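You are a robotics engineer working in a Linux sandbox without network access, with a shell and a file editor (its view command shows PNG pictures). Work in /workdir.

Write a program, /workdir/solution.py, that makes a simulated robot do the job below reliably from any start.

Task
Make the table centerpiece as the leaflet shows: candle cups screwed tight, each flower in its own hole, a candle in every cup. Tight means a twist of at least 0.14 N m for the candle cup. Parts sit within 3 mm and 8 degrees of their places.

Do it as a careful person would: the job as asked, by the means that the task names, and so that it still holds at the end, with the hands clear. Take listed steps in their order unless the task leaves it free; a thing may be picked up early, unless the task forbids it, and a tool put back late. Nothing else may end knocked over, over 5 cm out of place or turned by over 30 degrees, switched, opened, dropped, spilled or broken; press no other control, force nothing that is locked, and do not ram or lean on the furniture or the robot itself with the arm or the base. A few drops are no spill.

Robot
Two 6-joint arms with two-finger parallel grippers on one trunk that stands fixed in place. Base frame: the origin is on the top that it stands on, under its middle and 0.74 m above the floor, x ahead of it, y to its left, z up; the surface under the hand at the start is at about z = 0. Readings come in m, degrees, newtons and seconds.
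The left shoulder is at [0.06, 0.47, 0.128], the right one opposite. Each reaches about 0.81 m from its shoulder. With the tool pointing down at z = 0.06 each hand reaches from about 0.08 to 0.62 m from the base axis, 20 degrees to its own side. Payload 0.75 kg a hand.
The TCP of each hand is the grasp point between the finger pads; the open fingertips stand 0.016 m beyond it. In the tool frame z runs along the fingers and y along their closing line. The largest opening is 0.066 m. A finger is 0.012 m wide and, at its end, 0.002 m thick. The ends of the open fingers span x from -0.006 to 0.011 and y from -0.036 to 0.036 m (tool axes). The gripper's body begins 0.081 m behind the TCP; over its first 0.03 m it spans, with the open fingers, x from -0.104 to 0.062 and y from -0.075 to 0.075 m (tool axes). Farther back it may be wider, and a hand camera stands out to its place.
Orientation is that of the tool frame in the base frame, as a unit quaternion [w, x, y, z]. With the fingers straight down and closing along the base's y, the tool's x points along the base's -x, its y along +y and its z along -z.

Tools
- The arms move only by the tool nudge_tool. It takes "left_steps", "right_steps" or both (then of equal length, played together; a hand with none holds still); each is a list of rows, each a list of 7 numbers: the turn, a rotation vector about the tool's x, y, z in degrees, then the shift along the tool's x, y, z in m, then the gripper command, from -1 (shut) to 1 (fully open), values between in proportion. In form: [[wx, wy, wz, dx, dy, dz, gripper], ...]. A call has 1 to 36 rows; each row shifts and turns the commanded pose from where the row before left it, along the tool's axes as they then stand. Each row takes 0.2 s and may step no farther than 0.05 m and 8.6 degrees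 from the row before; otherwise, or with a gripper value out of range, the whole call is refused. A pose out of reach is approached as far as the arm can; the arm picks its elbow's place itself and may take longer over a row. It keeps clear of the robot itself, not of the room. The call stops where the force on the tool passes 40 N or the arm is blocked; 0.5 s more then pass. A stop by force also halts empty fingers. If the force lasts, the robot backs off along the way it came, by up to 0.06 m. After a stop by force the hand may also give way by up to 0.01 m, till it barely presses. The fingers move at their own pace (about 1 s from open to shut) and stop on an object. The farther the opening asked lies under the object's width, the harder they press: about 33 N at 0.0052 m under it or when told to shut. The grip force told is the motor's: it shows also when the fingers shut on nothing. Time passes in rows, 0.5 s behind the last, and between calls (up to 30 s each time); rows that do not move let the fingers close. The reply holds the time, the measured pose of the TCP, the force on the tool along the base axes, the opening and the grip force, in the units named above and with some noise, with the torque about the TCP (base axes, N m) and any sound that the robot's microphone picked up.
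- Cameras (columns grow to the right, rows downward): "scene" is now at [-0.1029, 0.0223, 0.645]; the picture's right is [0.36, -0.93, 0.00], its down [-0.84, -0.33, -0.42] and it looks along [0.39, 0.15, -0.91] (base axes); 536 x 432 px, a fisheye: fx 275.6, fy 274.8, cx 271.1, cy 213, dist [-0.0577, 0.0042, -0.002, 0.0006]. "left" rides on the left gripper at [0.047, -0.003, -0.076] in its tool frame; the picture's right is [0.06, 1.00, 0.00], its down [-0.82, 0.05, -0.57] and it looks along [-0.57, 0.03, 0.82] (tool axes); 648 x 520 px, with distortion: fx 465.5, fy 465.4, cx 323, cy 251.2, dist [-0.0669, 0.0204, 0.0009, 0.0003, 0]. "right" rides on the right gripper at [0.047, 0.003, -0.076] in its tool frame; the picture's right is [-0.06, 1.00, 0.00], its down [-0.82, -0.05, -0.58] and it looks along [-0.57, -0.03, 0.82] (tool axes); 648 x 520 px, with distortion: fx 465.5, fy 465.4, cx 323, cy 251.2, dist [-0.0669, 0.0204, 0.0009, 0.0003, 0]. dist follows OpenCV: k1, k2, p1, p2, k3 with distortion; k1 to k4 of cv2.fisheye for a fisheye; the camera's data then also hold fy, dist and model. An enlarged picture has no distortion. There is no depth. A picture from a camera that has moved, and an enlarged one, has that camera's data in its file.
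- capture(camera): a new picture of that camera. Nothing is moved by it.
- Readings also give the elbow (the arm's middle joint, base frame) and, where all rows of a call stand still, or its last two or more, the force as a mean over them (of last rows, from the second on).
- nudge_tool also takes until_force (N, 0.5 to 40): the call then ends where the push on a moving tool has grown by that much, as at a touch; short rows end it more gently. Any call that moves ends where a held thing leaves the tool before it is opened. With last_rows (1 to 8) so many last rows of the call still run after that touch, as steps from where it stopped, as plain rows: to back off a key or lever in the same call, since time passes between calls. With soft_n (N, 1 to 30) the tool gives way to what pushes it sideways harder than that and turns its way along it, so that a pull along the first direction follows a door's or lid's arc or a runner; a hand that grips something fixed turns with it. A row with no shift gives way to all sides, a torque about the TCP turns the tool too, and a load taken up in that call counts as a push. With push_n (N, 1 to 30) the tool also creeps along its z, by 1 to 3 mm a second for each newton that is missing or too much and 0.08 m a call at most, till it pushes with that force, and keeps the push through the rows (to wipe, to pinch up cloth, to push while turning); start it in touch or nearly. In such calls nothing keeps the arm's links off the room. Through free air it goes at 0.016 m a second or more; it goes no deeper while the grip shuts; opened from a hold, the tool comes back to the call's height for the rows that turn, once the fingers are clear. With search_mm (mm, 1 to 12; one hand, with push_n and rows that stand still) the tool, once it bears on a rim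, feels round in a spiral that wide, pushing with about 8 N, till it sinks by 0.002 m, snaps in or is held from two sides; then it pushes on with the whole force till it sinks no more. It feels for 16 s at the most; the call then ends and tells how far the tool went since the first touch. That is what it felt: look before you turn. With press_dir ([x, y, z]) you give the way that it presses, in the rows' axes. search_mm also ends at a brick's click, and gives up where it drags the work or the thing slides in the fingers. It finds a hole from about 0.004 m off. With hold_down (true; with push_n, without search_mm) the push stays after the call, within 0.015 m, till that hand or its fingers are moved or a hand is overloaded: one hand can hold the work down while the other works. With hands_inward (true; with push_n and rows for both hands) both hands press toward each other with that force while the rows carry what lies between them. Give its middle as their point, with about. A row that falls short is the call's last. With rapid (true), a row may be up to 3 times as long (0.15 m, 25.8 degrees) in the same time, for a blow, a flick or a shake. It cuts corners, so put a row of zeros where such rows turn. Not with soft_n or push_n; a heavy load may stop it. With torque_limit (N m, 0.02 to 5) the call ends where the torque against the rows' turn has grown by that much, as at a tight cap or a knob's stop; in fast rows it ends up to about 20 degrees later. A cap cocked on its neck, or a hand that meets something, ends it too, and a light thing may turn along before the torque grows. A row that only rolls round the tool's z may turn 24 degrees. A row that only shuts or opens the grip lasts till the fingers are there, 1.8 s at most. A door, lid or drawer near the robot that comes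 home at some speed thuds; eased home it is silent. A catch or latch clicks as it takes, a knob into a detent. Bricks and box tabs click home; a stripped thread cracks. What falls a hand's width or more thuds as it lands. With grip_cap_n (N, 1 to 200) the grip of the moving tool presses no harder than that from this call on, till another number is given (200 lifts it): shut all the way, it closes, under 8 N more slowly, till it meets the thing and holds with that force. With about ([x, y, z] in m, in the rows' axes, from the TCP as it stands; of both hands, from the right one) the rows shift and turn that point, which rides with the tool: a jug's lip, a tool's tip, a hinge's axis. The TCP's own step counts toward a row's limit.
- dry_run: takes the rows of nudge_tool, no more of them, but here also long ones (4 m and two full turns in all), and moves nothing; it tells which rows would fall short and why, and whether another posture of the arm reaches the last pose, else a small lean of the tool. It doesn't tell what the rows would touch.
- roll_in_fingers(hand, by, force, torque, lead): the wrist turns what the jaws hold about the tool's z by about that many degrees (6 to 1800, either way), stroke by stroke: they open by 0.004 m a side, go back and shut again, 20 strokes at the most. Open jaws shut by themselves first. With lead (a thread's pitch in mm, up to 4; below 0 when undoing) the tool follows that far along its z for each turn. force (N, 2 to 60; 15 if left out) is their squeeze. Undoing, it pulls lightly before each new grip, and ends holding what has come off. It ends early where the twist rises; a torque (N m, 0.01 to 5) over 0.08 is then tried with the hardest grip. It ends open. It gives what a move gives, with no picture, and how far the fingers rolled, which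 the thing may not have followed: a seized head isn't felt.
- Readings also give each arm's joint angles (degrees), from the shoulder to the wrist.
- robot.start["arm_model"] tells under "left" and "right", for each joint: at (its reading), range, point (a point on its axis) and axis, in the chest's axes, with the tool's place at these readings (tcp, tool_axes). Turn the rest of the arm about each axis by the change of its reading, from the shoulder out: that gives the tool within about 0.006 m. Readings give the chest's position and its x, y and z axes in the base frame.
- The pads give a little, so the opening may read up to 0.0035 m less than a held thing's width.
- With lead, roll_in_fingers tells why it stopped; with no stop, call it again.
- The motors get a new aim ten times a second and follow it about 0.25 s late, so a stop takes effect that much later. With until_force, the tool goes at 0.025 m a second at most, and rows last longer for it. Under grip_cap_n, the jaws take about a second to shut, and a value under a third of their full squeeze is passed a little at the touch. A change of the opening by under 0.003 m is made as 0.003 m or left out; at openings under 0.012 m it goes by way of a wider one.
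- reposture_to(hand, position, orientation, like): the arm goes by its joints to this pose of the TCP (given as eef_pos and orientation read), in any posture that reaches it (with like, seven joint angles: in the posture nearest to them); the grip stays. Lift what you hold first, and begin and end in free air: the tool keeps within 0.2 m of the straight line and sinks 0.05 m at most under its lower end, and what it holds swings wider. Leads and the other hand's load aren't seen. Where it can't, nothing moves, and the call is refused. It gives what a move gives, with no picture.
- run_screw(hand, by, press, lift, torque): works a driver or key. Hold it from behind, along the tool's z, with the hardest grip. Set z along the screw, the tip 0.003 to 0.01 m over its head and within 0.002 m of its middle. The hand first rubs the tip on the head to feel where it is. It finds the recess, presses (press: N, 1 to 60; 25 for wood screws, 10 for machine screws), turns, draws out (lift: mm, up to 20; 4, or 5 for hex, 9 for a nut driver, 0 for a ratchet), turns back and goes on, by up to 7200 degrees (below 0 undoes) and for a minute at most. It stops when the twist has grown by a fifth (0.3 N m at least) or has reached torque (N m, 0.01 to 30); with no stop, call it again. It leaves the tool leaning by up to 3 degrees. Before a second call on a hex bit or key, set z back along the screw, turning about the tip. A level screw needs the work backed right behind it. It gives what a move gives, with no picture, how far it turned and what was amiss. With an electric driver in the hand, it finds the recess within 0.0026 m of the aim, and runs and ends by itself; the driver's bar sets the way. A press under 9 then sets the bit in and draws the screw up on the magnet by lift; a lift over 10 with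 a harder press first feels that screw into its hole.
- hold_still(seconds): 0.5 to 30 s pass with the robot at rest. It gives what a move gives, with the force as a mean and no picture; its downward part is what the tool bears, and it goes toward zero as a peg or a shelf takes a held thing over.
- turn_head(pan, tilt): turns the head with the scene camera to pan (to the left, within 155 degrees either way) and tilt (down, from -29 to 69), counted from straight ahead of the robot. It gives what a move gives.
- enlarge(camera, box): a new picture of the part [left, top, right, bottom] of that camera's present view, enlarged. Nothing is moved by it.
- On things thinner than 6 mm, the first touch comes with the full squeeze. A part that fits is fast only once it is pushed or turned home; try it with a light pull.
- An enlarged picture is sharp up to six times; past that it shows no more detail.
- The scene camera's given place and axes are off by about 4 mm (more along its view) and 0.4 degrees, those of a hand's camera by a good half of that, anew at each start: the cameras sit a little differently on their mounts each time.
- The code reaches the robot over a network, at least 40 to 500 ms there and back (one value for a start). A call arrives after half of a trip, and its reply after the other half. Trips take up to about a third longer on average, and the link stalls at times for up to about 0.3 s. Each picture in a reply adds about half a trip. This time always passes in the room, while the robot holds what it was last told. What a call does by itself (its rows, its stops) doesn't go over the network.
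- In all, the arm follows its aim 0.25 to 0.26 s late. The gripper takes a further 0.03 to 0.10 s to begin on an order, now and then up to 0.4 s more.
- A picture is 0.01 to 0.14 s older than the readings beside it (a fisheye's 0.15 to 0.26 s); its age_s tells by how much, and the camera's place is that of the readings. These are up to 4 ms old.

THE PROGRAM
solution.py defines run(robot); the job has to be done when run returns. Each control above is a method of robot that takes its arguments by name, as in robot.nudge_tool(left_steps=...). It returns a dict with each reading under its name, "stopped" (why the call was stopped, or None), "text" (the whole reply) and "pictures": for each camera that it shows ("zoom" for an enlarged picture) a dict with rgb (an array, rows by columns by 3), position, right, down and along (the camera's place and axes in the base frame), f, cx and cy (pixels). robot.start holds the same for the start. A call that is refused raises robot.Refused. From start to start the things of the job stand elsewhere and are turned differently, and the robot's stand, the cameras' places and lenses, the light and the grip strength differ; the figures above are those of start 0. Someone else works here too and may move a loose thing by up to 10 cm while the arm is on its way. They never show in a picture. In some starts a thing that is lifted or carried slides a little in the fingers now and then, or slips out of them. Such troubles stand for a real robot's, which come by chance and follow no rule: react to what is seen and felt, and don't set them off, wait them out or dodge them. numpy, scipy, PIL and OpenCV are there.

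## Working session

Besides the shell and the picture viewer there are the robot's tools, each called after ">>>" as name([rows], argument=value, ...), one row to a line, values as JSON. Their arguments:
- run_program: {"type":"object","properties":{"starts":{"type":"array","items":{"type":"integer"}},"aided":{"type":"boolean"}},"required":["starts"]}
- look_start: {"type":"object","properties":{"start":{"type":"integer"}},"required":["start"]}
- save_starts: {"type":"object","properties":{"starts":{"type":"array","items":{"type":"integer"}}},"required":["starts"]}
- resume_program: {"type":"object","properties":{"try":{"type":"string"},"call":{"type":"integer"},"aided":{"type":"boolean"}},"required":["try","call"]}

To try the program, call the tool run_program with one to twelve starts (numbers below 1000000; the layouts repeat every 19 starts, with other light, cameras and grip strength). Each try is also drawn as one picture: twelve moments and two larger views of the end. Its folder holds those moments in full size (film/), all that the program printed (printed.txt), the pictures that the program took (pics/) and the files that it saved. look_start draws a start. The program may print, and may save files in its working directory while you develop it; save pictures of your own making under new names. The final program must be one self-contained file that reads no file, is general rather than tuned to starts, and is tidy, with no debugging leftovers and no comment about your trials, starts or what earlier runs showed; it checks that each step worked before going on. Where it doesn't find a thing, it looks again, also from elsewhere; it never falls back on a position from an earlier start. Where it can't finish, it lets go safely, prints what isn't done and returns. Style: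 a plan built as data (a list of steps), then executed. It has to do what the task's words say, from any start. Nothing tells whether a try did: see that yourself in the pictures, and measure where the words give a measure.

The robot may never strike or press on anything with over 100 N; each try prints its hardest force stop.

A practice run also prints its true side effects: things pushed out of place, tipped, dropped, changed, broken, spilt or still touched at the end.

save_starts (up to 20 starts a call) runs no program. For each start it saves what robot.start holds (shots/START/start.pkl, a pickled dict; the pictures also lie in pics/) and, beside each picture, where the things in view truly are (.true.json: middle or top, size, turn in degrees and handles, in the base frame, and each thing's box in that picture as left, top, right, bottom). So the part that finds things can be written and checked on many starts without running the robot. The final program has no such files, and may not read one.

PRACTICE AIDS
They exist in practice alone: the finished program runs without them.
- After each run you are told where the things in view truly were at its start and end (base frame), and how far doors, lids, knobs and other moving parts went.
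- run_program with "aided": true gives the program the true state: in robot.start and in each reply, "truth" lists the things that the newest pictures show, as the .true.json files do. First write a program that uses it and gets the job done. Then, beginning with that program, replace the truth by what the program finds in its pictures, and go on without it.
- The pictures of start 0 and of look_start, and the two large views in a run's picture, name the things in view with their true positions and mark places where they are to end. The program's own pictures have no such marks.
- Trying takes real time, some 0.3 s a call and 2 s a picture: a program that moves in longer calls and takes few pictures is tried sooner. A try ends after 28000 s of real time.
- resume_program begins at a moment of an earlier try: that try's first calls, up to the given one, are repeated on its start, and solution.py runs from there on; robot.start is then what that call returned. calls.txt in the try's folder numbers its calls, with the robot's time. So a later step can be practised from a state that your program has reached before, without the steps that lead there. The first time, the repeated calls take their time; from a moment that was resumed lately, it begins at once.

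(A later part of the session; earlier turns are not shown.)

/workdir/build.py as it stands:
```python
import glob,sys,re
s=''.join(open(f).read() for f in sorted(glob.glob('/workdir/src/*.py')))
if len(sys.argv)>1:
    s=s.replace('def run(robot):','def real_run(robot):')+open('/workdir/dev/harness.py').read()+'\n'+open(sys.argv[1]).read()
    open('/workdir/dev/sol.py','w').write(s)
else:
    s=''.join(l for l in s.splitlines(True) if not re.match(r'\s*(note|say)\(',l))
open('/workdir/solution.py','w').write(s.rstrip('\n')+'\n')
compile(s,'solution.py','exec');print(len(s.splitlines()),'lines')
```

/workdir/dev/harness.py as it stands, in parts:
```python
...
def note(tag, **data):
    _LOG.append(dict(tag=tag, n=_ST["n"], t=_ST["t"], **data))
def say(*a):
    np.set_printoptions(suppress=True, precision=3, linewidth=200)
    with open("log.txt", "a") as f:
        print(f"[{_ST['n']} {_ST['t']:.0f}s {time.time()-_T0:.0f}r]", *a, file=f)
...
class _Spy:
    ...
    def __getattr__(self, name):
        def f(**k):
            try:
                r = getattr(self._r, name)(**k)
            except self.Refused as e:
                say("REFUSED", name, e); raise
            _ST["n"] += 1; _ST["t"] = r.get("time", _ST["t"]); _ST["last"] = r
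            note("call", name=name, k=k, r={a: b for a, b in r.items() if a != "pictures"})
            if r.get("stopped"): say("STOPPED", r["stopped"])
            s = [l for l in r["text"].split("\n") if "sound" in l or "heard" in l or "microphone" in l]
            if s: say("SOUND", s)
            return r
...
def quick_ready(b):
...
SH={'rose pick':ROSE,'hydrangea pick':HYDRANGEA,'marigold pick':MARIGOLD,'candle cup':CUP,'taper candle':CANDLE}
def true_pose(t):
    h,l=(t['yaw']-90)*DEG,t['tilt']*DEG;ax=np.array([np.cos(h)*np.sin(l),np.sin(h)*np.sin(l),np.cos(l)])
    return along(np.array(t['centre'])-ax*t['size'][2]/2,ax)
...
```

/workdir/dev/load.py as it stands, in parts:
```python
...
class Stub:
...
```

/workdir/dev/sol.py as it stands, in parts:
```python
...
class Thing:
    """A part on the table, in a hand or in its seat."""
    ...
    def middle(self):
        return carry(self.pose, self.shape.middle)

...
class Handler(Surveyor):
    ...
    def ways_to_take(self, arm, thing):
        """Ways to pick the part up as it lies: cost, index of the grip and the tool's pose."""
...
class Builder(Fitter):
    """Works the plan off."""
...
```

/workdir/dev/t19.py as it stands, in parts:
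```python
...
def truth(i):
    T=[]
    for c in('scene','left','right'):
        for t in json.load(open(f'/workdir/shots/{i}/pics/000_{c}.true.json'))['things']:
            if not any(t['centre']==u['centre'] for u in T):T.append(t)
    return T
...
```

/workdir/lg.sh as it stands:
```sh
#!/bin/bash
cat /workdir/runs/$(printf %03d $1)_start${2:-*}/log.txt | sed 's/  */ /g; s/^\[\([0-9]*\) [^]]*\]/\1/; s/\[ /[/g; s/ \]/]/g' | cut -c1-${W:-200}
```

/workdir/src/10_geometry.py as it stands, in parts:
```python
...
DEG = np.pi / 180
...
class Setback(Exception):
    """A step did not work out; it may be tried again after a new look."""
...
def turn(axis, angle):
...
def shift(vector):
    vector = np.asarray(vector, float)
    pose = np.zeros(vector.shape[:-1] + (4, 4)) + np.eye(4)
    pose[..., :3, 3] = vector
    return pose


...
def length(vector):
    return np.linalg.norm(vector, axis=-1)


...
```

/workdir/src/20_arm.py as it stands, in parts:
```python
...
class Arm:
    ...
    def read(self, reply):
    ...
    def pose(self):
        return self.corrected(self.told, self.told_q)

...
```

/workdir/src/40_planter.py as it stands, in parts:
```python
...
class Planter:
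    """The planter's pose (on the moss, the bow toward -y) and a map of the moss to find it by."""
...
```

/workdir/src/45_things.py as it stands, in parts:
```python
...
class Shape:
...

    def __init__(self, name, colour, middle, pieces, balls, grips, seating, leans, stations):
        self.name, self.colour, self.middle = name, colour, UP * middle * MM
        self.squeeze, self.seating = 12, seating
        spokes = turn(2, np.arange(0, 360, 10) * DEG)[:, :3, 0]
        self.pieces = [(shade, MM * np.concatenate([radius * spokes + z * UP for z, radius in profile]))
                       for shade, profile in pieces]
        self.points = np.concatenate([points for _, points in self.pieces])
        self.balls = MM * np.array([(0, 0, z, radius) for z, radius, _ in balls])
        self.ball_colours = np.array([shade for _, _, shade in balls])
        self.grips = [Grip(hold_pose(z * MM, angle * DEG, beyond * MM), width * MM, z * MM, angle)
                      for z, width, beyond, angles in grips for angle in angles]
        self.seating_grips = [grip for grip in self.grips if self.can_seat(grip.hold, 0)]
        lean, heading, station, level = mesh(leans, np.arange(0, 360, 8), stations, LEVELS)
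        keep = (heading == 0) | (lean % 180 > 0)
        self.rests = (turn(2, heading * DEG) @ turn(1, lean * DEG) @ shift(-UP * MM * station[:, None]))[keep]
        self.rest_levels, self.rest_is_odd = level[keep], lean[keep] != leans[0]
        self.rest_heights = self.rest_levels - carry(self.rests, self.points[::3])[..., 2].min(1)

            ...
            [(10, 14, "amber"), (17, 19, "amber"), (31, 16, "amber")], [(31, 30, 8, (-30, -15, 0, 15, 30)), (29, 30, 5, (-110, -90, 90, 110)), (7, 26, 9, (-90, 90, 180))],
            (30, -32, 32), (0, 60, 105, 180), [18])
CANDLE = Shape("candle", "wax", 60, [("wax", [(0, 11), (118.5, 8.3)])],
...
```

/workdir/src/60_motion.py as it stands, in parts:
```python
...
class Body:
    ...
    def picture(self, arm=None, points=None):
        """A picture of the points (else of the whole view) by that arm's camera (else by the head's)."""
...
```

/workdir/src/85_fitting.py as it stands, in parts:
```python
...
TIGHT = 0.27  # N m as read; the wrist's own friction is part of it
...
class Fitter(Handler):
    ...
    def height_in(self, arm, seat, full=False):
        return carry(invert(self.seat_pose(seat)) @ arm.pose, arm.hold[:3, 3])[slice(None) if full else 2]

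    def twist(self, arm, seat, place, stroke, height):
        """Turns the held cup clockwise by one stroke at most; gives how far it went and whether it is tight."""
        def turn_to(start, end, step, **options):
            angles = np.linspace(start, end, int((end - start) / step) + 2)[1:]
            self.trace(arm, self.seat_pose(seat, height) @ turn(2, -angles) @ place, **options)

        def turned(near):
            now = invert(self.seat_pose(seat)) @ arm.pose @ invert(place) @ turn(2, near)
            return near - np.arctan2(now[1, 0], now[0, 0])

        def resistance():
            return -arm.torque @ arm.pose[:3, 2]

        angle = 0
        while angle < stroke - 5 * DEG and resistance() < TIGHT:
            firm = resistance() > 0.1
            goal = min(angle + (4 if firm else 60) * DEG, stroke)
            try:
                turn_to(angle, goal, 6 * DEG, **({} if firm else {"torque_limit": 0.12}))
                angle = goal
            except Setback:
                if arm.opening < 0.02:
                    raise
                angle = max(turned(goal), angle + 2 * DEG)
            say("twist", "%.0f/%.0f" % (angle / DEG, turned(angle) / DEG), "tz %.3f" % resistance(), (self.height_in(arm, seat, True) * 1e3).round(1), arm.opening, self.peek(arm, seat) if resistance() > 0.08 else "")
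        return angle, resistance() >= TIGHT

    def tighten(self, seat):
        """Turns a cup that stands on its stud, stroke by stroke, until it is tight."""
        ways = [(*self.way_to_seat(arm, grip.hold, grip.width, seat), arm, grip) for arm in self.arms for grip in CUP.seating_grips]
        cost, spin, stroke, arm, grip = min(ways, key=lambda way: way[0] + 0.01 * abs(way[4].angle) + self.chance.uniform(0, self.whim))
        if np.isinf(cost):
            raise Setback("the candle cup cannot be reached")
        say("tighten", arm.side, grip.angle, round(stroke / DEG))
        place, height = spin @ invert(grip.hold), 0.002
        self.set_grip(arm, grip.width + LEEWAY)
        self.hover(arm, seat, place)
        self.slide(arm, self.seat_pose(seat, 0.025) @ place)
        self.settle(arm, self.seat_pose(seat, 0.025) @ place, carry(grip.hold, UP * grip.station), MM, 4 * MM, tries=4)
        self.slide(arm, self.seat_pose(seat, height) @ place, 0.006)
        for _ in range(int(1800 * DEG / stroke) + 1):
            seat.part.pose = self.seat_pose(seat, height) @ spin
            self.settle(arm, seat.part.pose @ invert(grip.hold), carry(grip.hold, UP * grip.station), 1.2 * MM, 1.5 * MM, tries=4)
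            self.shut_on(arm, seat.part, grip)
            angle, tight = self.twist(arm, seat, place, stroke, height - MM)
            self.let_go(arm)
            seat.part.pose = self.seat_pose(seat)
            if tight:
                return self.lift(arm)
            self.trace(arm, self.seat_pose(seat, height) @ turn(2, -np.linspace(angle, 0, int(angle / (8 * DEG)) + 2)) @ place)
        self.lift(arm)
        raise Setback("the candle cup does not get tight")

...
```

>>> run_program(starts=[2,7,8], aided=true)

```text
start 2: the program did not end by itself; ended at 1431 s after 861 calls; force stops 0; side effects: posy cup is still touched; picture: runs/024_start2/film.png
truly, at the start (base frame, m): moss planter middle [0.36, -0.03, 0.028], turned -90.0 degrees; rose pick middle [0.227, 0.1, 0.013], turned 157.0 degrees; marigold pick middle [0.203, -0.169, 0.019], turned 41.0 degrees; hydrangea pick middle [0.222, -0.029, 0.02], turned 38.0 degrees; marigold pick middle [0.483, -0.101, 0.019], turned -73.0 degrees; rose pick middle [0.544, -0.253, 0.013], turned 158.0 degrees; rose pick middle [0.066, 0.167, 0.013], turned 16.0 degrees; hydrangea pick middle [0.386, -0.501, 0.02], turned -116.0 degrees; marigold pick middle [0.309, 0.455, 0.019], turned -30.0 degrees; hydrangea pick middle [0.179, -0.28, 0.02], turned -21.0 degrees; rose pick middle [0.198, -0.488, 0.013], turned 10.0 degrees; taper candle middle [0.49, 0.359, 0.071], turned -100.0 degrees; taper candle middle [0.48, 0.3, 0.071], turned -100.0 degrees; taper candle middle [0.47, 0.24, 0.071], turned -100.0 degrees; candle cup middle [0.41, -0.252, 0.02], turned -90.0 degrees; candle cup middle [0.525, -0.354, 0.02], turned 30.0 degrees
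truly, at the end (base frame, m): moss planter middle [0.379, -0.023, 0.028], turned -93.0 degrees; rose pick middle [0.225, 0.1, 0.013], turned 157.0 degrees; marigold pick middle [0.203, -0.169, 0.019], turned 41.0 degrees; hydrangea pick middle [0.222, -0.029, 0.02], turned 38.0 degrees; marigold pick middle [0.493, -0.108, 0.018], turned -76.0 degrees; rose pick middle [0.544, -0.253, 0.013], turned 158.0 degrees; rose pick middle [0.066, 0.167, 0.013], turned 16.0 degrees; hydrangea pick middle [0.386, -0.501, 0.02], turned -116.0 degrees; marigold pick middle [0.309, 0.455, 0.019], turned -30.0 degrees; hydrangea pick middle [0.179, -0.28, 0.02], turned -21.0 degrees; rose pick middle [0.198, -0.488, 0.013], turned 10.0 degrees; taper candle middle [0.49, 0.359, 0.071], turned -100.0 degrees; taper candle middle [0.48, 0.3, 0.071], turned -100.0 degrees; taper candle middle [0.47, 0.24, 0.071], turned -100.0 degrees; candle cup middle [0.385, 0.079, 0.066], turned -71.0 degrees; candle cup middle [0.379, -0.023, 0.066], turned -152.0 degrees
Not done: candle cup stud 1
WATCHDOG

start 7: the program did not end by itself; ended at 1452 s after 886 calls; force stops 0; side effects: none; picture: runs/024_start7/film.png
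truly, at the start (base frame, m): moss planter middle [0.348, -0.028, 0.028], turned -2.0 degrees; rose pick middle [0.296, 0.518, 0.013], turned -168.0 degrees; marigold pick middle [0.461, -0.231, 0.019], turned -85.0 degrees; hydrangea pick middle [0.408, 0.109, 0.02], turned -100.0 degrees; marigold pick middle [0.266, 0.17, 0.019], turned 40.0 degrees; rose pick middle [0.077, -0.079, 0.013], turned 107.0 degrees; rose pick middle [0.144, 0.19, 0.013], turned 82.0 degrees; hydrangea pick middle [0.195, -0.189, 0.019], turned 61.0 degrees; marigold pick middle [0.521, 0.281, 0.019], turned 20.0 degrees; hydrangea pick middle [0.139, -0.303, 0.02], turned 142.0 degrees; rose pick middle [0.334, -0.487, 0.034], turned 131.0 degrees; taper candle middle [0.447, 0.408, 0.071], turned -93.0 degrees; taper candle middle [0.445, 0.348, 0.071], turned -93.0 degrees; taper candle middle [0.442, 0.288, 0.071], turned -93.0 degrees; candle cup middle [0.42, -0.365, 0.02], turned -164.0 degrees; candle cup middle [0.582, -0.379, 0.02], turned 172.0 degrees
truly, at the end (base frame, m): moss planter middle [0.358, -0.029, 0.028], turned -7.0 degrees; marigold pick middle [0.461, -0.231, 0.019], turned -85.0 degrees; hydrangea pick middle [0.408, 0.109, 0.02], turned -100.0 degrees; marigold pick middle [0.266, 0.17, 0.019], turned 40.0 degrees; rose pick middle [0.077, -0.079, 0.013], turned 107.0 degrees; rose pick middle [0.144, 0.19, 0.013], turned 82.0 degrees; hydrangea pick middle [0.195, -0.189, 0.019], turned 61.0 degrees; marigold pick middle [0.521, 0.281, 0.019], turned 20.0 degrees; hydrangea pick middle [0.139, -0.303, 0.02], turned 142.0 degrees; rose pick middle [0.334, -0.487, 0.034], turned 131.0 degrees; taper candle middle [0.447, 0.408, 0.071], turned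 -93.0 degrees; taper candle middle [0.445, 0.348, 0.071], turned -93.0 degrees; taper candle middle [0.442, 0.288, 0.071], turned -93.0 degrees; candle cup middle [0.358, -0.029, 0.066], turned 36.0 degrees; candle cup middle [0.582, -0.379, 0.02], turned 172.0 degrees; candle cup middle [0.257, -0.016, 0.066], turned -34.0 degrees
Not done: candle cup stud 1
WATCHDOG

start 8: the program did not end by itself; ended at 1433 s after 842 calls; force stops 0; side effects: posy cup is still touched; picture: runs/024_start8/film.png
truly, at the start (base frame, m): moss planter middle [0.403, -0.016, 0.028], turned -103.0 degrees; rose pick middle [0.165, 0.122, 0.013], turned -72.0 degrees; marigold pick middle [0.201, -0.119, 0.019], turned -145.0 degrees; hydrangea pick middle [0.528, 0.333, 0.02], turned 31.0 degrees; marigold pick middle [0.362, 0.432, 0.019], turned -92.0 degrees; rose pick middle [0.183, -0.024, 0.013], turned -76.0 degrees; rose pick middle [0.272, 0.437, 0.013], turned 159.0 degrees; hydrangea pick middle [0.269, -0.539, 0.02], turned 86.0 degrees; marigold pick middle [0.151, 0.293, 0.019], turned -170.0 degrees; hydrangea pick middle [0.086, -0.316, 0.02], turned -172.0 degrees; rose pick middle [0.158, -0.218, 0.013], turned 160.0 degrees; taper candle middle [0.403, 0.349, 0.071], turned -84.0 degrees; taper candle middle [0.41, 0.289, 0.071], turned -84.0 degrees; taper candle middle [0.417, 0.23, 0.071], turned -84.0 degrees; candle cup middle [0.427, -0.282, 0.02], turned -75.0 degrees; candle cup middle [0.5, -0.414, 0.02], turned -13.0 degrees
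truly, at the end (base frame, m): moss planter middle [0.421, -0.04, 0.028], turned -108.0 degrees; rose pick middle [0.165, 0.122, 0.013], turned -72.0 degrees; marigold pick middle [0.201, -0.119, 0.019], turned -145.0 degrees; hydrangea pick middle [0.528, 0.333, 0.02], turned 31.0 degrees; marigold pick middle [0.362, 0.432, 0.019], turned -92.0 degrees; rose pick middle [0.183, -0.023, 0.013], turned -76.0 degrees; rose pick middle [0.272, 0.437, 0.013], turned 159.0 degrees; hydrangea pick middle [0.269, -0.539, 0.02], turned 86.0 degrees; marigold pick middle [0.151, 0.293, 0.019], turned -170.0 degrees; hydrangea pick middle [0.086, -0.316, 0.02], turned -172.0 degrees; rose pick middle [0.158, -0.218, 0.013], turned 160.0 degrees; taper candle middle [0.403, 0.349, 0.071], turned -84.0 degrees; taper candle middle [0.41, 0.289, 0.071], turned -84.0 degrees; taper candle middle [0.417, 0.23, 0.071], turned -84.0 degrees; candle cup middle [0.453, 0.057, 0.066], turned 96.0 degrees; candle cup middle [0.5, -0.414, 0.02], turned -13.0 degrees
WATCHDOG
```

```bash
cd /workdir
W=150 ./lg.sh 24 2 | head -75
```

```text
14 bow [0 0] [0. 0.98] [0, 1]
14 ===== screw on candle cup stud 1
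25 pick candle cup [0.408 -0.25 0.021] tilt 0 q 0.99 right 0.031 30 cost 2.25 TRUTH d[-1.9 2.1 0.3] tilt 0/0.1
28 hover 0.99 0.99 [0.25 1.179 -0.994]
33 shut right candle cup 0.031 30 w 0.03 off [0.901 0.532 -0.604]
35 measure right 1 q 0.86 True moved [-0.5 0.1 0.2] ang 30 w 0.03 TRUTH d[-2.6 2.5 0.2] tilt 0/0.4
37 planter moved 1.0
38 measure right 1 q 0.88 True moved [-0.2 0.1 0.2] ang 30 w 0.03 TRUTH d[-2.8 2.2 0.6] tilt 1/0.8
39 above True [0.1 -0.1 15.6]
40 entered [-0. -0.4 3.6] [0.39 -0.32 7.82]
41 twist 60/60 tz -0.019 [-0.1 0.1 1.6] 0.03 
42 twist 75/75 tz 0.025 [-0.3 0.1 1.3] 0.03 
42 down [-0.3 0.1 1.3] [-1.85 -8.44 -1.48] 0.03
50 inspect stud 1 2 q 0.89 [-0.4 0.1 3.1] TRUTH d[-3.6 2.6 -0.9] tilt 0/0.2
50 tighten left 0 300
54 planter moved 0.4
59 shut left candle cup 0.031 0 w 0.0294 off [-0.742 0.302 -0.183]
60 twist 60/60 tz 0.020 [-0.6 1.7 1.7] 0.0288 
61 twist 120/120 tz 0.030 [1.8 1.6 1.4] 0.0288 
63 twist 180/180 tz 0.080 [3. -0.5 1.5] 0.0288 ((54.0, 0, 0.049), ([0.36, -0.03], -90.0))
64 twist 240/240 tz 0.060 [1.3 -3. 1.2] 0.0288 
65 twist 300/300 tz 0.060 [-0.9 -2.8 1.2] 0.0288 
72 shut left candle cup 0.031 0 w 0.03 off [-0.277 0.195 -0.862]
73 twist 60/60 tz 0.010 [1.1 -1. 1.9] 0.0288 
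74 twist 120/120 tz 0.020 [0.5 -1.4 1.5] 0.0288 
75 twist 180/180 tz 0.050 [-0.5 -1.1 1.9] 0.0288 
76 twist 240/240 tz 0.050 [-0.8 -0.1 1.3] 0.0288 
77 twist 300/300 tz 0.020 [0.7 0.6 1.9] 0.0288 
84 shut left candle cup 0.031 0 w 0.03 off [0.519 -0.182 -0.798]
85 twist 60/60 tz 0.040 [0.7 -1.9 2.8] 0.0288 
86 twist 120/120 tz 0.070 [-0.3 -1.7 2.8] 0.0288 
87 twist 180/180 tz 0.050 [-0.6 -0.6 2.4] 0.0288 
88 twist 240/240 tz 0.041 [0.2 0.2 2.4] 0.0288 
89 twist 300/300 tz 0.050 [1. 0.1 2.] 0.0288 
96 shut left candle cup 0.031 0 w 0.0297 off [-0.2 -0.419 0.872]
97 twist 60/60 tz 0.030 [0.5 -1.6 0.5] 0.0288 
98 twist 120/120 tz 0.060 [-0.1 -1.2 0.6] 0.0288 
99 STOPPED stopped in row 7 (left hand): the torque grew by the amount asked; the commanded pose is now the measured one
99 twist 153/153 tz -0.050 [1. -0.5 -0.] 0.0291 
101 STOPPED stopped in row 3 (left hand): the torque grew by the amount asked; the commanded pose is now the measured one
101 twist 162/162 tz -0.040 [-0.9 -1.2 0.1] 0.0297 
103 STOPPED stopped in row 2 (left hand): the torque grew by the amount asked; the commanded pose is now the measured one
103 twist 164/164 tz -0.110 [-2.7 -1.8 -1.5] 0.0294 
105 STOPPED stopped in row 3 (left hand): the torque grew by the amount asked; the commanded pose is now the measured one
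105 twist 175/175 tz -0.129 [-2.6 -0.7 -1.9] 0.0294 
107 STOPPED stopped in row 4 (left hand): the torque grew by the amount asked; the commanded pose is now the measured one
107 twist 190/190 tz -0.011 [1.1 -1.1 -1.7] 0.0288 
109 STOPPED stopped in row 3 (left hand): the torque grew by the amount asked; the commanded pose is now the measured one
109 twist 197/197 tz -0.040 [-1.2 -0.7 -1.9] 0.0294 
111 STOPPED stopped in row 3 (left hand): the torque grew by the amount asked; the commanded pose is now the measured one
111 twist 199/199 tz -0.050 [-1.7 -0.3 -1.8] 0.0294 
113 STOPPED stopped in row 4 (left hand): the torque grew by the amount asked; the commanded pose is now the measured one
113 twist 216/216 tz 0.031 [-3.9 2.8 -0.9] 0.0282 
115 STOPPED stopped in row 3 (left hand): the torque grew by the amount asked; the commanded pose is now the measured one
115 twist 227/227 tz -0.129 [-5.2 5.2 -0.8] 0.027 
117 STOPPED stopped in row 5 (left hand): the torque grew by the amount asked; the commanded pose is now the measured one
117 twist 248/248 tz -0.038 [-4.7 11.2 -0.4] 0.0234 
119 STOPPED stopped in row 7 (left hand): the held thing left the tool; the commanded pose is now the measured one
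119 SETBACK stopped in row 7 (left hand): the held thing left the tool; the commanded pose is now the measured one
120 LOST candle cup
123 tighten left 0 300
127 planter moved 15.4
127 SETBACK the planter has been moved
128 tighten left 0 300
131 planter moved 0.1
142 shut left candle cup 0.031 0 w 0.0297 off [0.239 0.345 -0.578]
143 STOPPED stopped in row 4 (left hand): the torque grew by the amount asked; the commanded pose is now the measured one
143 twist 14/14 tz 0.010 [0.7 0.2 0.8] 0.0291 
145 STOPPED stopped in row 3 (left hand): the torque grew by the amount asked; the commanded pose is now the measured one
145 twist 18/18 tz 0.019 [2.2 -0.3 1.] 0.0294 
148 twist 78/78 tz 0.130 [3.8 -12.6 0.4] 0.0225 ((-62.0, 0, 0.046), ([0.352, -0.024], -88.0))
149 twist 82/82 tz 0.061 [3.4 -6.2 -0.5] 0.021 
150 STOPPED stopped in row 5 (left hand): the held thing left the tool; the commanded pose is now the measured one
150 SETBACK stopped in row 5 (left hand): the held thing left the tool; the commanded pose is now the measured one
151 LOST candle cup
```

```bash
cd /workdir && cat > solution.py <<'E'
import numpy as np
def run(robot):
    out=open('log.txt','w')
    def go(a,g=-1,**k):
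        n=int(abs(a)/6)+1
        r=robot.nudge_tool(left_steps=[[0,0,a/n,0,0,0,g]]*n,**k)
        T=robot.enlarge(camera='left',box=[280,150,380,300])['truth']
        c=[t for t in T if 'cup' in t['name'] and t['centre'][2]>.05];p=[t for t in T if 'planter' in t['name']]
        print(a,r['left_joint angles'][6],r['left_ft_torque'][2],r['left_gripper_width'],r['left_finger_force'],r['left_force'][:2],[(t['yaw'],t['foot_top_z'][0]) for t in c],[(t['centre'][:2],t['yaw']) for t in p],(r['stopped'] or '')[:20],r['text'][:r['text'].find('time')][-60:].strip() if not r['stopped'] else '',file=out,flush=True)
    go(0,grip_cap_n=200)
    go(120)
    for i in range(22):go(2.5)
E
```

```text
(no output)
```

>>> resume_program(try="024_start2", call=96, aided=true)

```text
start 2: the program ran to its end; ended at 210 s after 48 calls; force stops 0; side effects: posy cup is still touched; picture: runs/025_start2/film.png
truly, at the start (base frame, m): moss planter middle [0.36, -0.03, 0.028], turned -90.0 degrees; rose pick middle [0.227, 0.1, 0.013], turned 157.0 degrees; marigold pick middle [0.203, -0.169, 0.019], turned 41.0 degrees; hydrangea pick middle [0.222, -0.029, 0.02], turned 38.0 degrees; marigold pick middle [0.483, -0.101, 0.019], turned -73.0 degrees; rose pick middle [0.544, -0.253, 0.013], turned 158.0 degrees; rose pick middle [0.066, 0.167, 0.013], turned 16.0 degrees; hydrangea pick middle [0.386, -0.501, 0.02], turned -116.0 degrees; marigold pick middle [0.309, 0.455, 0.019], turned -30.0 degrees; hydrangea pick middle [0.179, -0.28, 0.02], turned -21.0 degrees; rose pick middle [0.198, -0.488, 0.013], turned 10.0 degrees; taper candle middle [0.49, 0.359, 0.071], turned -100.0 degrees; taper candle middle [0.48, 0.3, 0.071], turned -100.0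 degrees; taper candle middle [0.47, 0.24, 0.071], turned -100.0 degrees; candle cup middle [0.41, -0.252, 0.02], turned -90.0 degrees; candle cup middle [0.525, -0.354, 0.02], turned 30.0 degrees
truly, at the end (base frame, m): moss planter middle [0.36, -0.03, 0.028], turned -90.0 degrees; rose pick middle [0.227, 0.1, 0.013], turned 157.0 degrees; marigold pick middle [0.203, -0.169, 0.019], turned 41.0 degrees; hydrangea pick middle [0.222, -0.029, 0.02], turned 38.0 degrees; marigold pick middle [0.483, -0.101, 0.019], turned -73.0 degrees; rose pick middle [0.544, -0.253, 0.013], turned 158.0 degrees; rose pick middle [0.066, 0.167, 0.013], turned 16.0 degrees; hydrangea pick middle [0.386, -0.501, 0.02], turned -116.0 degrees; marigold pick middle [0.309, 0.455, 0.019], turned -30.0 degrees; hydrangea pick middle [0.179, -0.28, 0.02], turned -21.0 degrees; rose pick middle [0.198, -0.488, 0.013], turned 10.0 degrees; taper candle middle [0.49, 0.359, 0.071], turned -100.0 degrees; taper candle middle [0.48, 0.3, 0.071], turned -100.0 degrees; taper candle middle [0.47, 0.24, 0.071], turned -100.0 degrees; candle cup middle [0.36, 0.072, 0.066], turned -68.0 degrees; candle cup middle [0.525, -0.354, 0.02], turned 30.0 degrees
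```

```bash
cd /workdir && cat runs/025_start2/log.txt; cat > dev/t20.py <<'E'
exec(open('t19.py').read().split('for i in map')[0])
for i in map(int,sys.argv[1:]):
    b=Builder(Stub(i));r=b.room;r.unknown=r.unknown[-1:];T=truth(i)
    p=[t for t in T if 'planter' in t['name']][0];r.planter=Planter.__new__(Planter);r.planter.pose=shift([*p['centre'][:2],.045])@turn(2,p['yaw']*DEG)
    r.things=[Thing(SH[t['name']],true_pose(t)) for t in T if t['name'] in SH]
    def n(t):return sum(len(b.ways_to_take(a,t)) for a in b.arms)
    for t in list(r.things):
        if not n(t):
            why=[]
            for k in('unknown','posts','own_boxes','things'):
                old=getattr(r,k);setattr(r,k,[]);why+=[k]*bool(n(t));setattr(r,k,old)
            print(i,t.shape.name,t.middle.round(3),'tilt %.0f'%(np.arccos(t.pose[2,2])/DEG),'r %.2f'%min(length((t.middle-a.shoulder)[:2]) for a in b.arms),why)
E
cd dev; python3 t20.py $(seq 0 18)
```

```text
0 141.3 -0.01 0.0294 32.1 [0.2, -0.6] [(79.0, 0.047)] [([0.36, -0.03], -90.0)]  
120 21.6 0.06 0.0294 32.2 [2.0, -2.2] [(-40.0, 0.046)] [([0.36, -0.03], -90.0)]  
2.5 19.5 0.1 0.0294 32.4 [2.5, -3.0] [(-42.0, 0.046)] [([0.36, -0.03], -90.0)]  
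2.5 16.6 0.06 0.0291 31.9 [1.8, -1.5] [(-43.0, 0.046)] [([0.36, -0.03], -90.0)]  
2.5 13.9 0.03 0.0288 30.3 [-1.2, 2.1] [(-43.0, 0.046)] [([0.36, -0.03], -90.0)]  
2.5 11.7 0.04 0.0285 29.5 [2.4, -3.3] [(-43.0, 0.046)] [([0.36, -0.03], -90.0)]  
2.5 9.5 0.09 0.0285 29.5 [1.3, -2.0] [(-45.0, 0.046)] [([0.36, -0.03], -90.0)]  
2.5 6.9 0.09 0.0285 29.0 [-0.7, -0.1] [(-47.0, 0.046)] [([0.36, -0.03], -90.0)]  
2.5 4.6 0.11 0.0282 29.3 [1.6, -2.0] [(-48.0, 0.046)] [([0.36, -0.03], -90.0)]  
2.5 2.1 0.17 0.0282 29.2 [-0.9, -0.9] [(-51.0, 0.046)] [([0.36, -0.03], -90.0)]  
2.5 -0.2 0.14 0.0282 29.2 [1.9, -3.0] [(-52.0, 0.046)] [([0.36, -0.03], -90.0)]  
2.5 -2.5 0.19 0.0282 29.5 [-2.8, 3.1] [(-53.0, 0.046)] [([0.36, -0.03], -90.0)]  
2.5 -5.0 0.22 0.0282 28.9 [1.7, -2.4] [(-56.0, 0.046)] [([0.36, -0.03], -90.0)]  
2.5 -7.5 0.24 0.0282 28.7 [-0.6, -1.3] [(-58.0, 0.046)] [([0.36, -0.03], -90.0)]  
2.5 -9.6 0.27 0.0282 28.5 [-0.8, -0.4] [(-60.0, 0.046)] [([0.36, -0.03], -90.0)]  
2.5 -12.4 0.26 0.0282 29.5 [-0.5, -0.4] [(-63.0, 0.046)] [([0.36, -0.03], -90.0)]  
2.5 -14.8 0.29 0.0282 29.0 [1.6, -2.4] [(-65.0, 0.046)] [([0.36, -0.03], -90.0)]  
2.5 -17.2 0.29 0.0282 29.0 [-0.1, 0.0] [(-67.0, 0.046)] [([0.36, -0.03], -90.0)]  
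2.5 -19.6 0.39 0.0285 29.7 [-1.2, 0.0] [(-68.0, 0.046)] [([0.36, -0.03], -90.0)]  
2.5 -21.6 0.47 0.0285 29.5 [-0.6, -0.8] [(-68.0, 0.046)] [([0.36, -0.03], -90.0)]  
2.5 -24.1 0.46 0.0288 31.1 [-0.1, -1.6] [(-68.0, 0.046)] [([0.36, -0.03], -90.0)]  
2.5 -26.5 0.47 0.0291 31.2 [0.5, -0.1] [(-68.0, 0.046)] [([0.36, -0.03], -90.0)]  
2.5 -28.9 0.5 0.0291 32.0 [-1.5, 1.7] [(-68.0, 0.046)] [([0.36, -0.03], -90.0)]  
2.5 -31.5 0.4 0.0294 32.9 [-1.0, 2.8] [(-68.0, 0.046)] [([0.36, -0.03], -90.0)]  
1 rose [0.481 0.308 0.02 ] tilt 71 r 0.45 ['unknown', 'things']
1 rose [ 0.243 -0.151  0.02 ] tilt 71 r 0.37 ['things']
1 rose [0.592 0.365 0.02 ] tilt 71 r 0.54 ['unknown']
5 rose [0.513 0.294 0.02 ] tilt 71 r 0.49 ['unknown', 'things']
5 hydrangea [ 0.558 -0.334  0.02 ] tilt 90 r 0.52 ['unknown', 'things']
6 rose [0.505 0.299 0.02 ] tilt 71 r 0.48 ['unknown', 'things']
6 candle cup [ 0.562 -0.23   0.021] tilt 0 r 0.56 ['unknown']
7 marigold [0.528 0.261 0.019] tilt 90 r 0.51 ['unknown', 'things']
7 candle cup [ 0.582 -0.379  0.021] tilt 0 r 0.53 ['unknown']
12 rose [0.534 0.385 0.02 ] tilt 71 r 0.48 ['unknown']
12 marigold [0.536 0.247 0.019] tilt 90 r 0.53 ['unknown', 'things']
14 hydrangea [0.637 0.307 0.02 ] tilt 90 r 0.60 ['unknown']
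14 rose [ 0.503 -0.069  0.02 ] tilt 71 r 0.60 ['unknown']
15 rose [0.49  0.002 0.02 ] tilt 71 r 0.64 ['unknown']
15 marigold [0.499 0.137 0.019] tilt 90 r 0.55 ['unknown', 'things']
15 rose [ 0.508 -0.099  0.02 ] tilt 71 r 0.58 ['unknown']
16 marigold [0.513 0.216 0.019] tilt 90 r 0.52 ['unknown', 'things']
17 rose [0.521 0.027 0.02 ] tilt 71 r 0.64 ['unknown']
17 marigold [0.535 0.242 0.019] tilt 90 r 0.53 ['unknown']
17 rose [ 0.529 -0.104  0.02 ] tilt 71 r 0.60 ['unknown']
17 candle cup [ 0.618 -0.381  0.021] tilt 0 r 0.57 ['unknown']
```

```bash
cd /workdir
python3 - <<'E'
def sub(f,a,b):
    s=open('/workdir/src/'+f).read();assert s.count(a)>=1,(f,a);open('/workdir/src/'+f,'w').write(s.replace(a,b))
s=open('/workdir/src/85_fitting.py').read()
i=s.index('        angle = 0\n        while angle');j=s.index('    def tighten')
s=s[:i]+'''        angle = short_steps = 0
        while angle < stroke - DEG and resistance() < TIGHT:
            short_steps = 3 if resistance() > 0.11 else max(short_steps - 1, 0)
            goal = min(angle + (3 if short_steps else 90) * DEG, stroke)
            try:
                turn_to(angle, goal, 6 * DEG, **({} if short_steps else {"torque_limit": 0.11}))
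                angle = goal
            except Setback:
                angle, short_steps = max(turned(goal), angle + 2 * DEG), 5
            say("twist", "%.0f" % (angle / DEG), "tz %.2f" % resistance(), (self.height_in(arm, seat, True) * 1e3).round(1), arm.opening, self.peek(arm, seat) if resistance() > TIGHT else "")
            if arm.opening < 0.025:
                raise Setback("the fingers slid off the candle cup")
        return angle, resistance() >= TIGHT

'''+s[j:]
open('/workdir/src/85_fitting.py','w').write(s)
sub('45_things.py','seating, leans, stations):','seating, leans, stations, squeeze=12):')
sub('45_things.py','self.squeeze, self.seating = 12, seating','self.squeeze, self.seating = squeeze, seating')
sub('45_things.py','(30, -32, 32), (0, 60, 105, 180), [18])','(30, -32, 32), (0, 60, 105, 180), [18], squeeze=32)')
s=open('/workdir/dev/harness.py').read()
s=s.replace('''if r.get("stopped"): say("STOPPED", r["stopped"])''','''if r.get("stopped"): say("STOPPED", r["stopped"].replace("; the commanded pose is now the measured one","").replace("stopped in ",""))''')
open('/workdir/dev/harness.py','w').write(s)
E
cat dev/exp4.py | head -20; cat cpcal.sh; ls dev/cal | wc -l
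cat > dev/exp11.py <<'E'
LIMIT=900
def main(robot):
    b=Builder(robot);quick_ready(b)
    note("truth",things=b.picture().truth);say(len(b.room.things),len(b.room.racks),len(b.room.leaflet))
    note("room",racks=b.room.racks,leaflet=b.room.leaflet,planter=b.room.planter.pose,things=[(t.shape.name,t.pose,t.quality) for t in b.room.things])
E
python3 build.py dev/exp11.py
```

```text
LIMIT=700
def main(robot):
    b=Surveyor(robot)
    quick_ready(b)
    c=[e for e in _LOG if e['tag']=='calib'][0];m=c['misses'].reshape(-1,6)
    say('views',len(m),'rms',m.std(0),'max',abs(m).max(0))
    for a in b.arms:say(a.errors/ARM_DOUBT)
    say('planter',b.room.planter.pose[:3,3],np.arctan2(*b.room.planter.pose[1::-1,0])/DEG,'scene',to_vector(b.scene_error)*[57.3,57.3,57.3,1e3,1e3,1e3])
    truth={}
    for x in(.14,.48):
        for y in(.42,0,-.42):
            p=b.picture(points=corners([x,y,0],[.19,.23,0]))
            for t in p.truth:truth[tuple(t['centre'])]=t
    b.picture(points=corners([.66,.05,.1],[.03,.25,.1]))
    note('truth',things=list(truth.values()))
    T=[t for t in truth.values() if 'pick' in t['name'] or 'candle' in t['name']]
    odd=[t for t in T if 'pick' in t['name'] and t['tilt'] not in(71,90)]
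    rest=[T[i] for i in np.random.default_rng(int(abs(T[0]['centre'][0])*1e4)).permutation(len(T)) if T[i] not in odd]
    T=(odd+rest)[:6]
    for arm in b.arms:
#!/bin/bash
for f in /workdir/runs/*/cal_*; do cp -n "$f" "/workdir/dev/cal/${f##*/cal_}"; done
10
1941 lines
```

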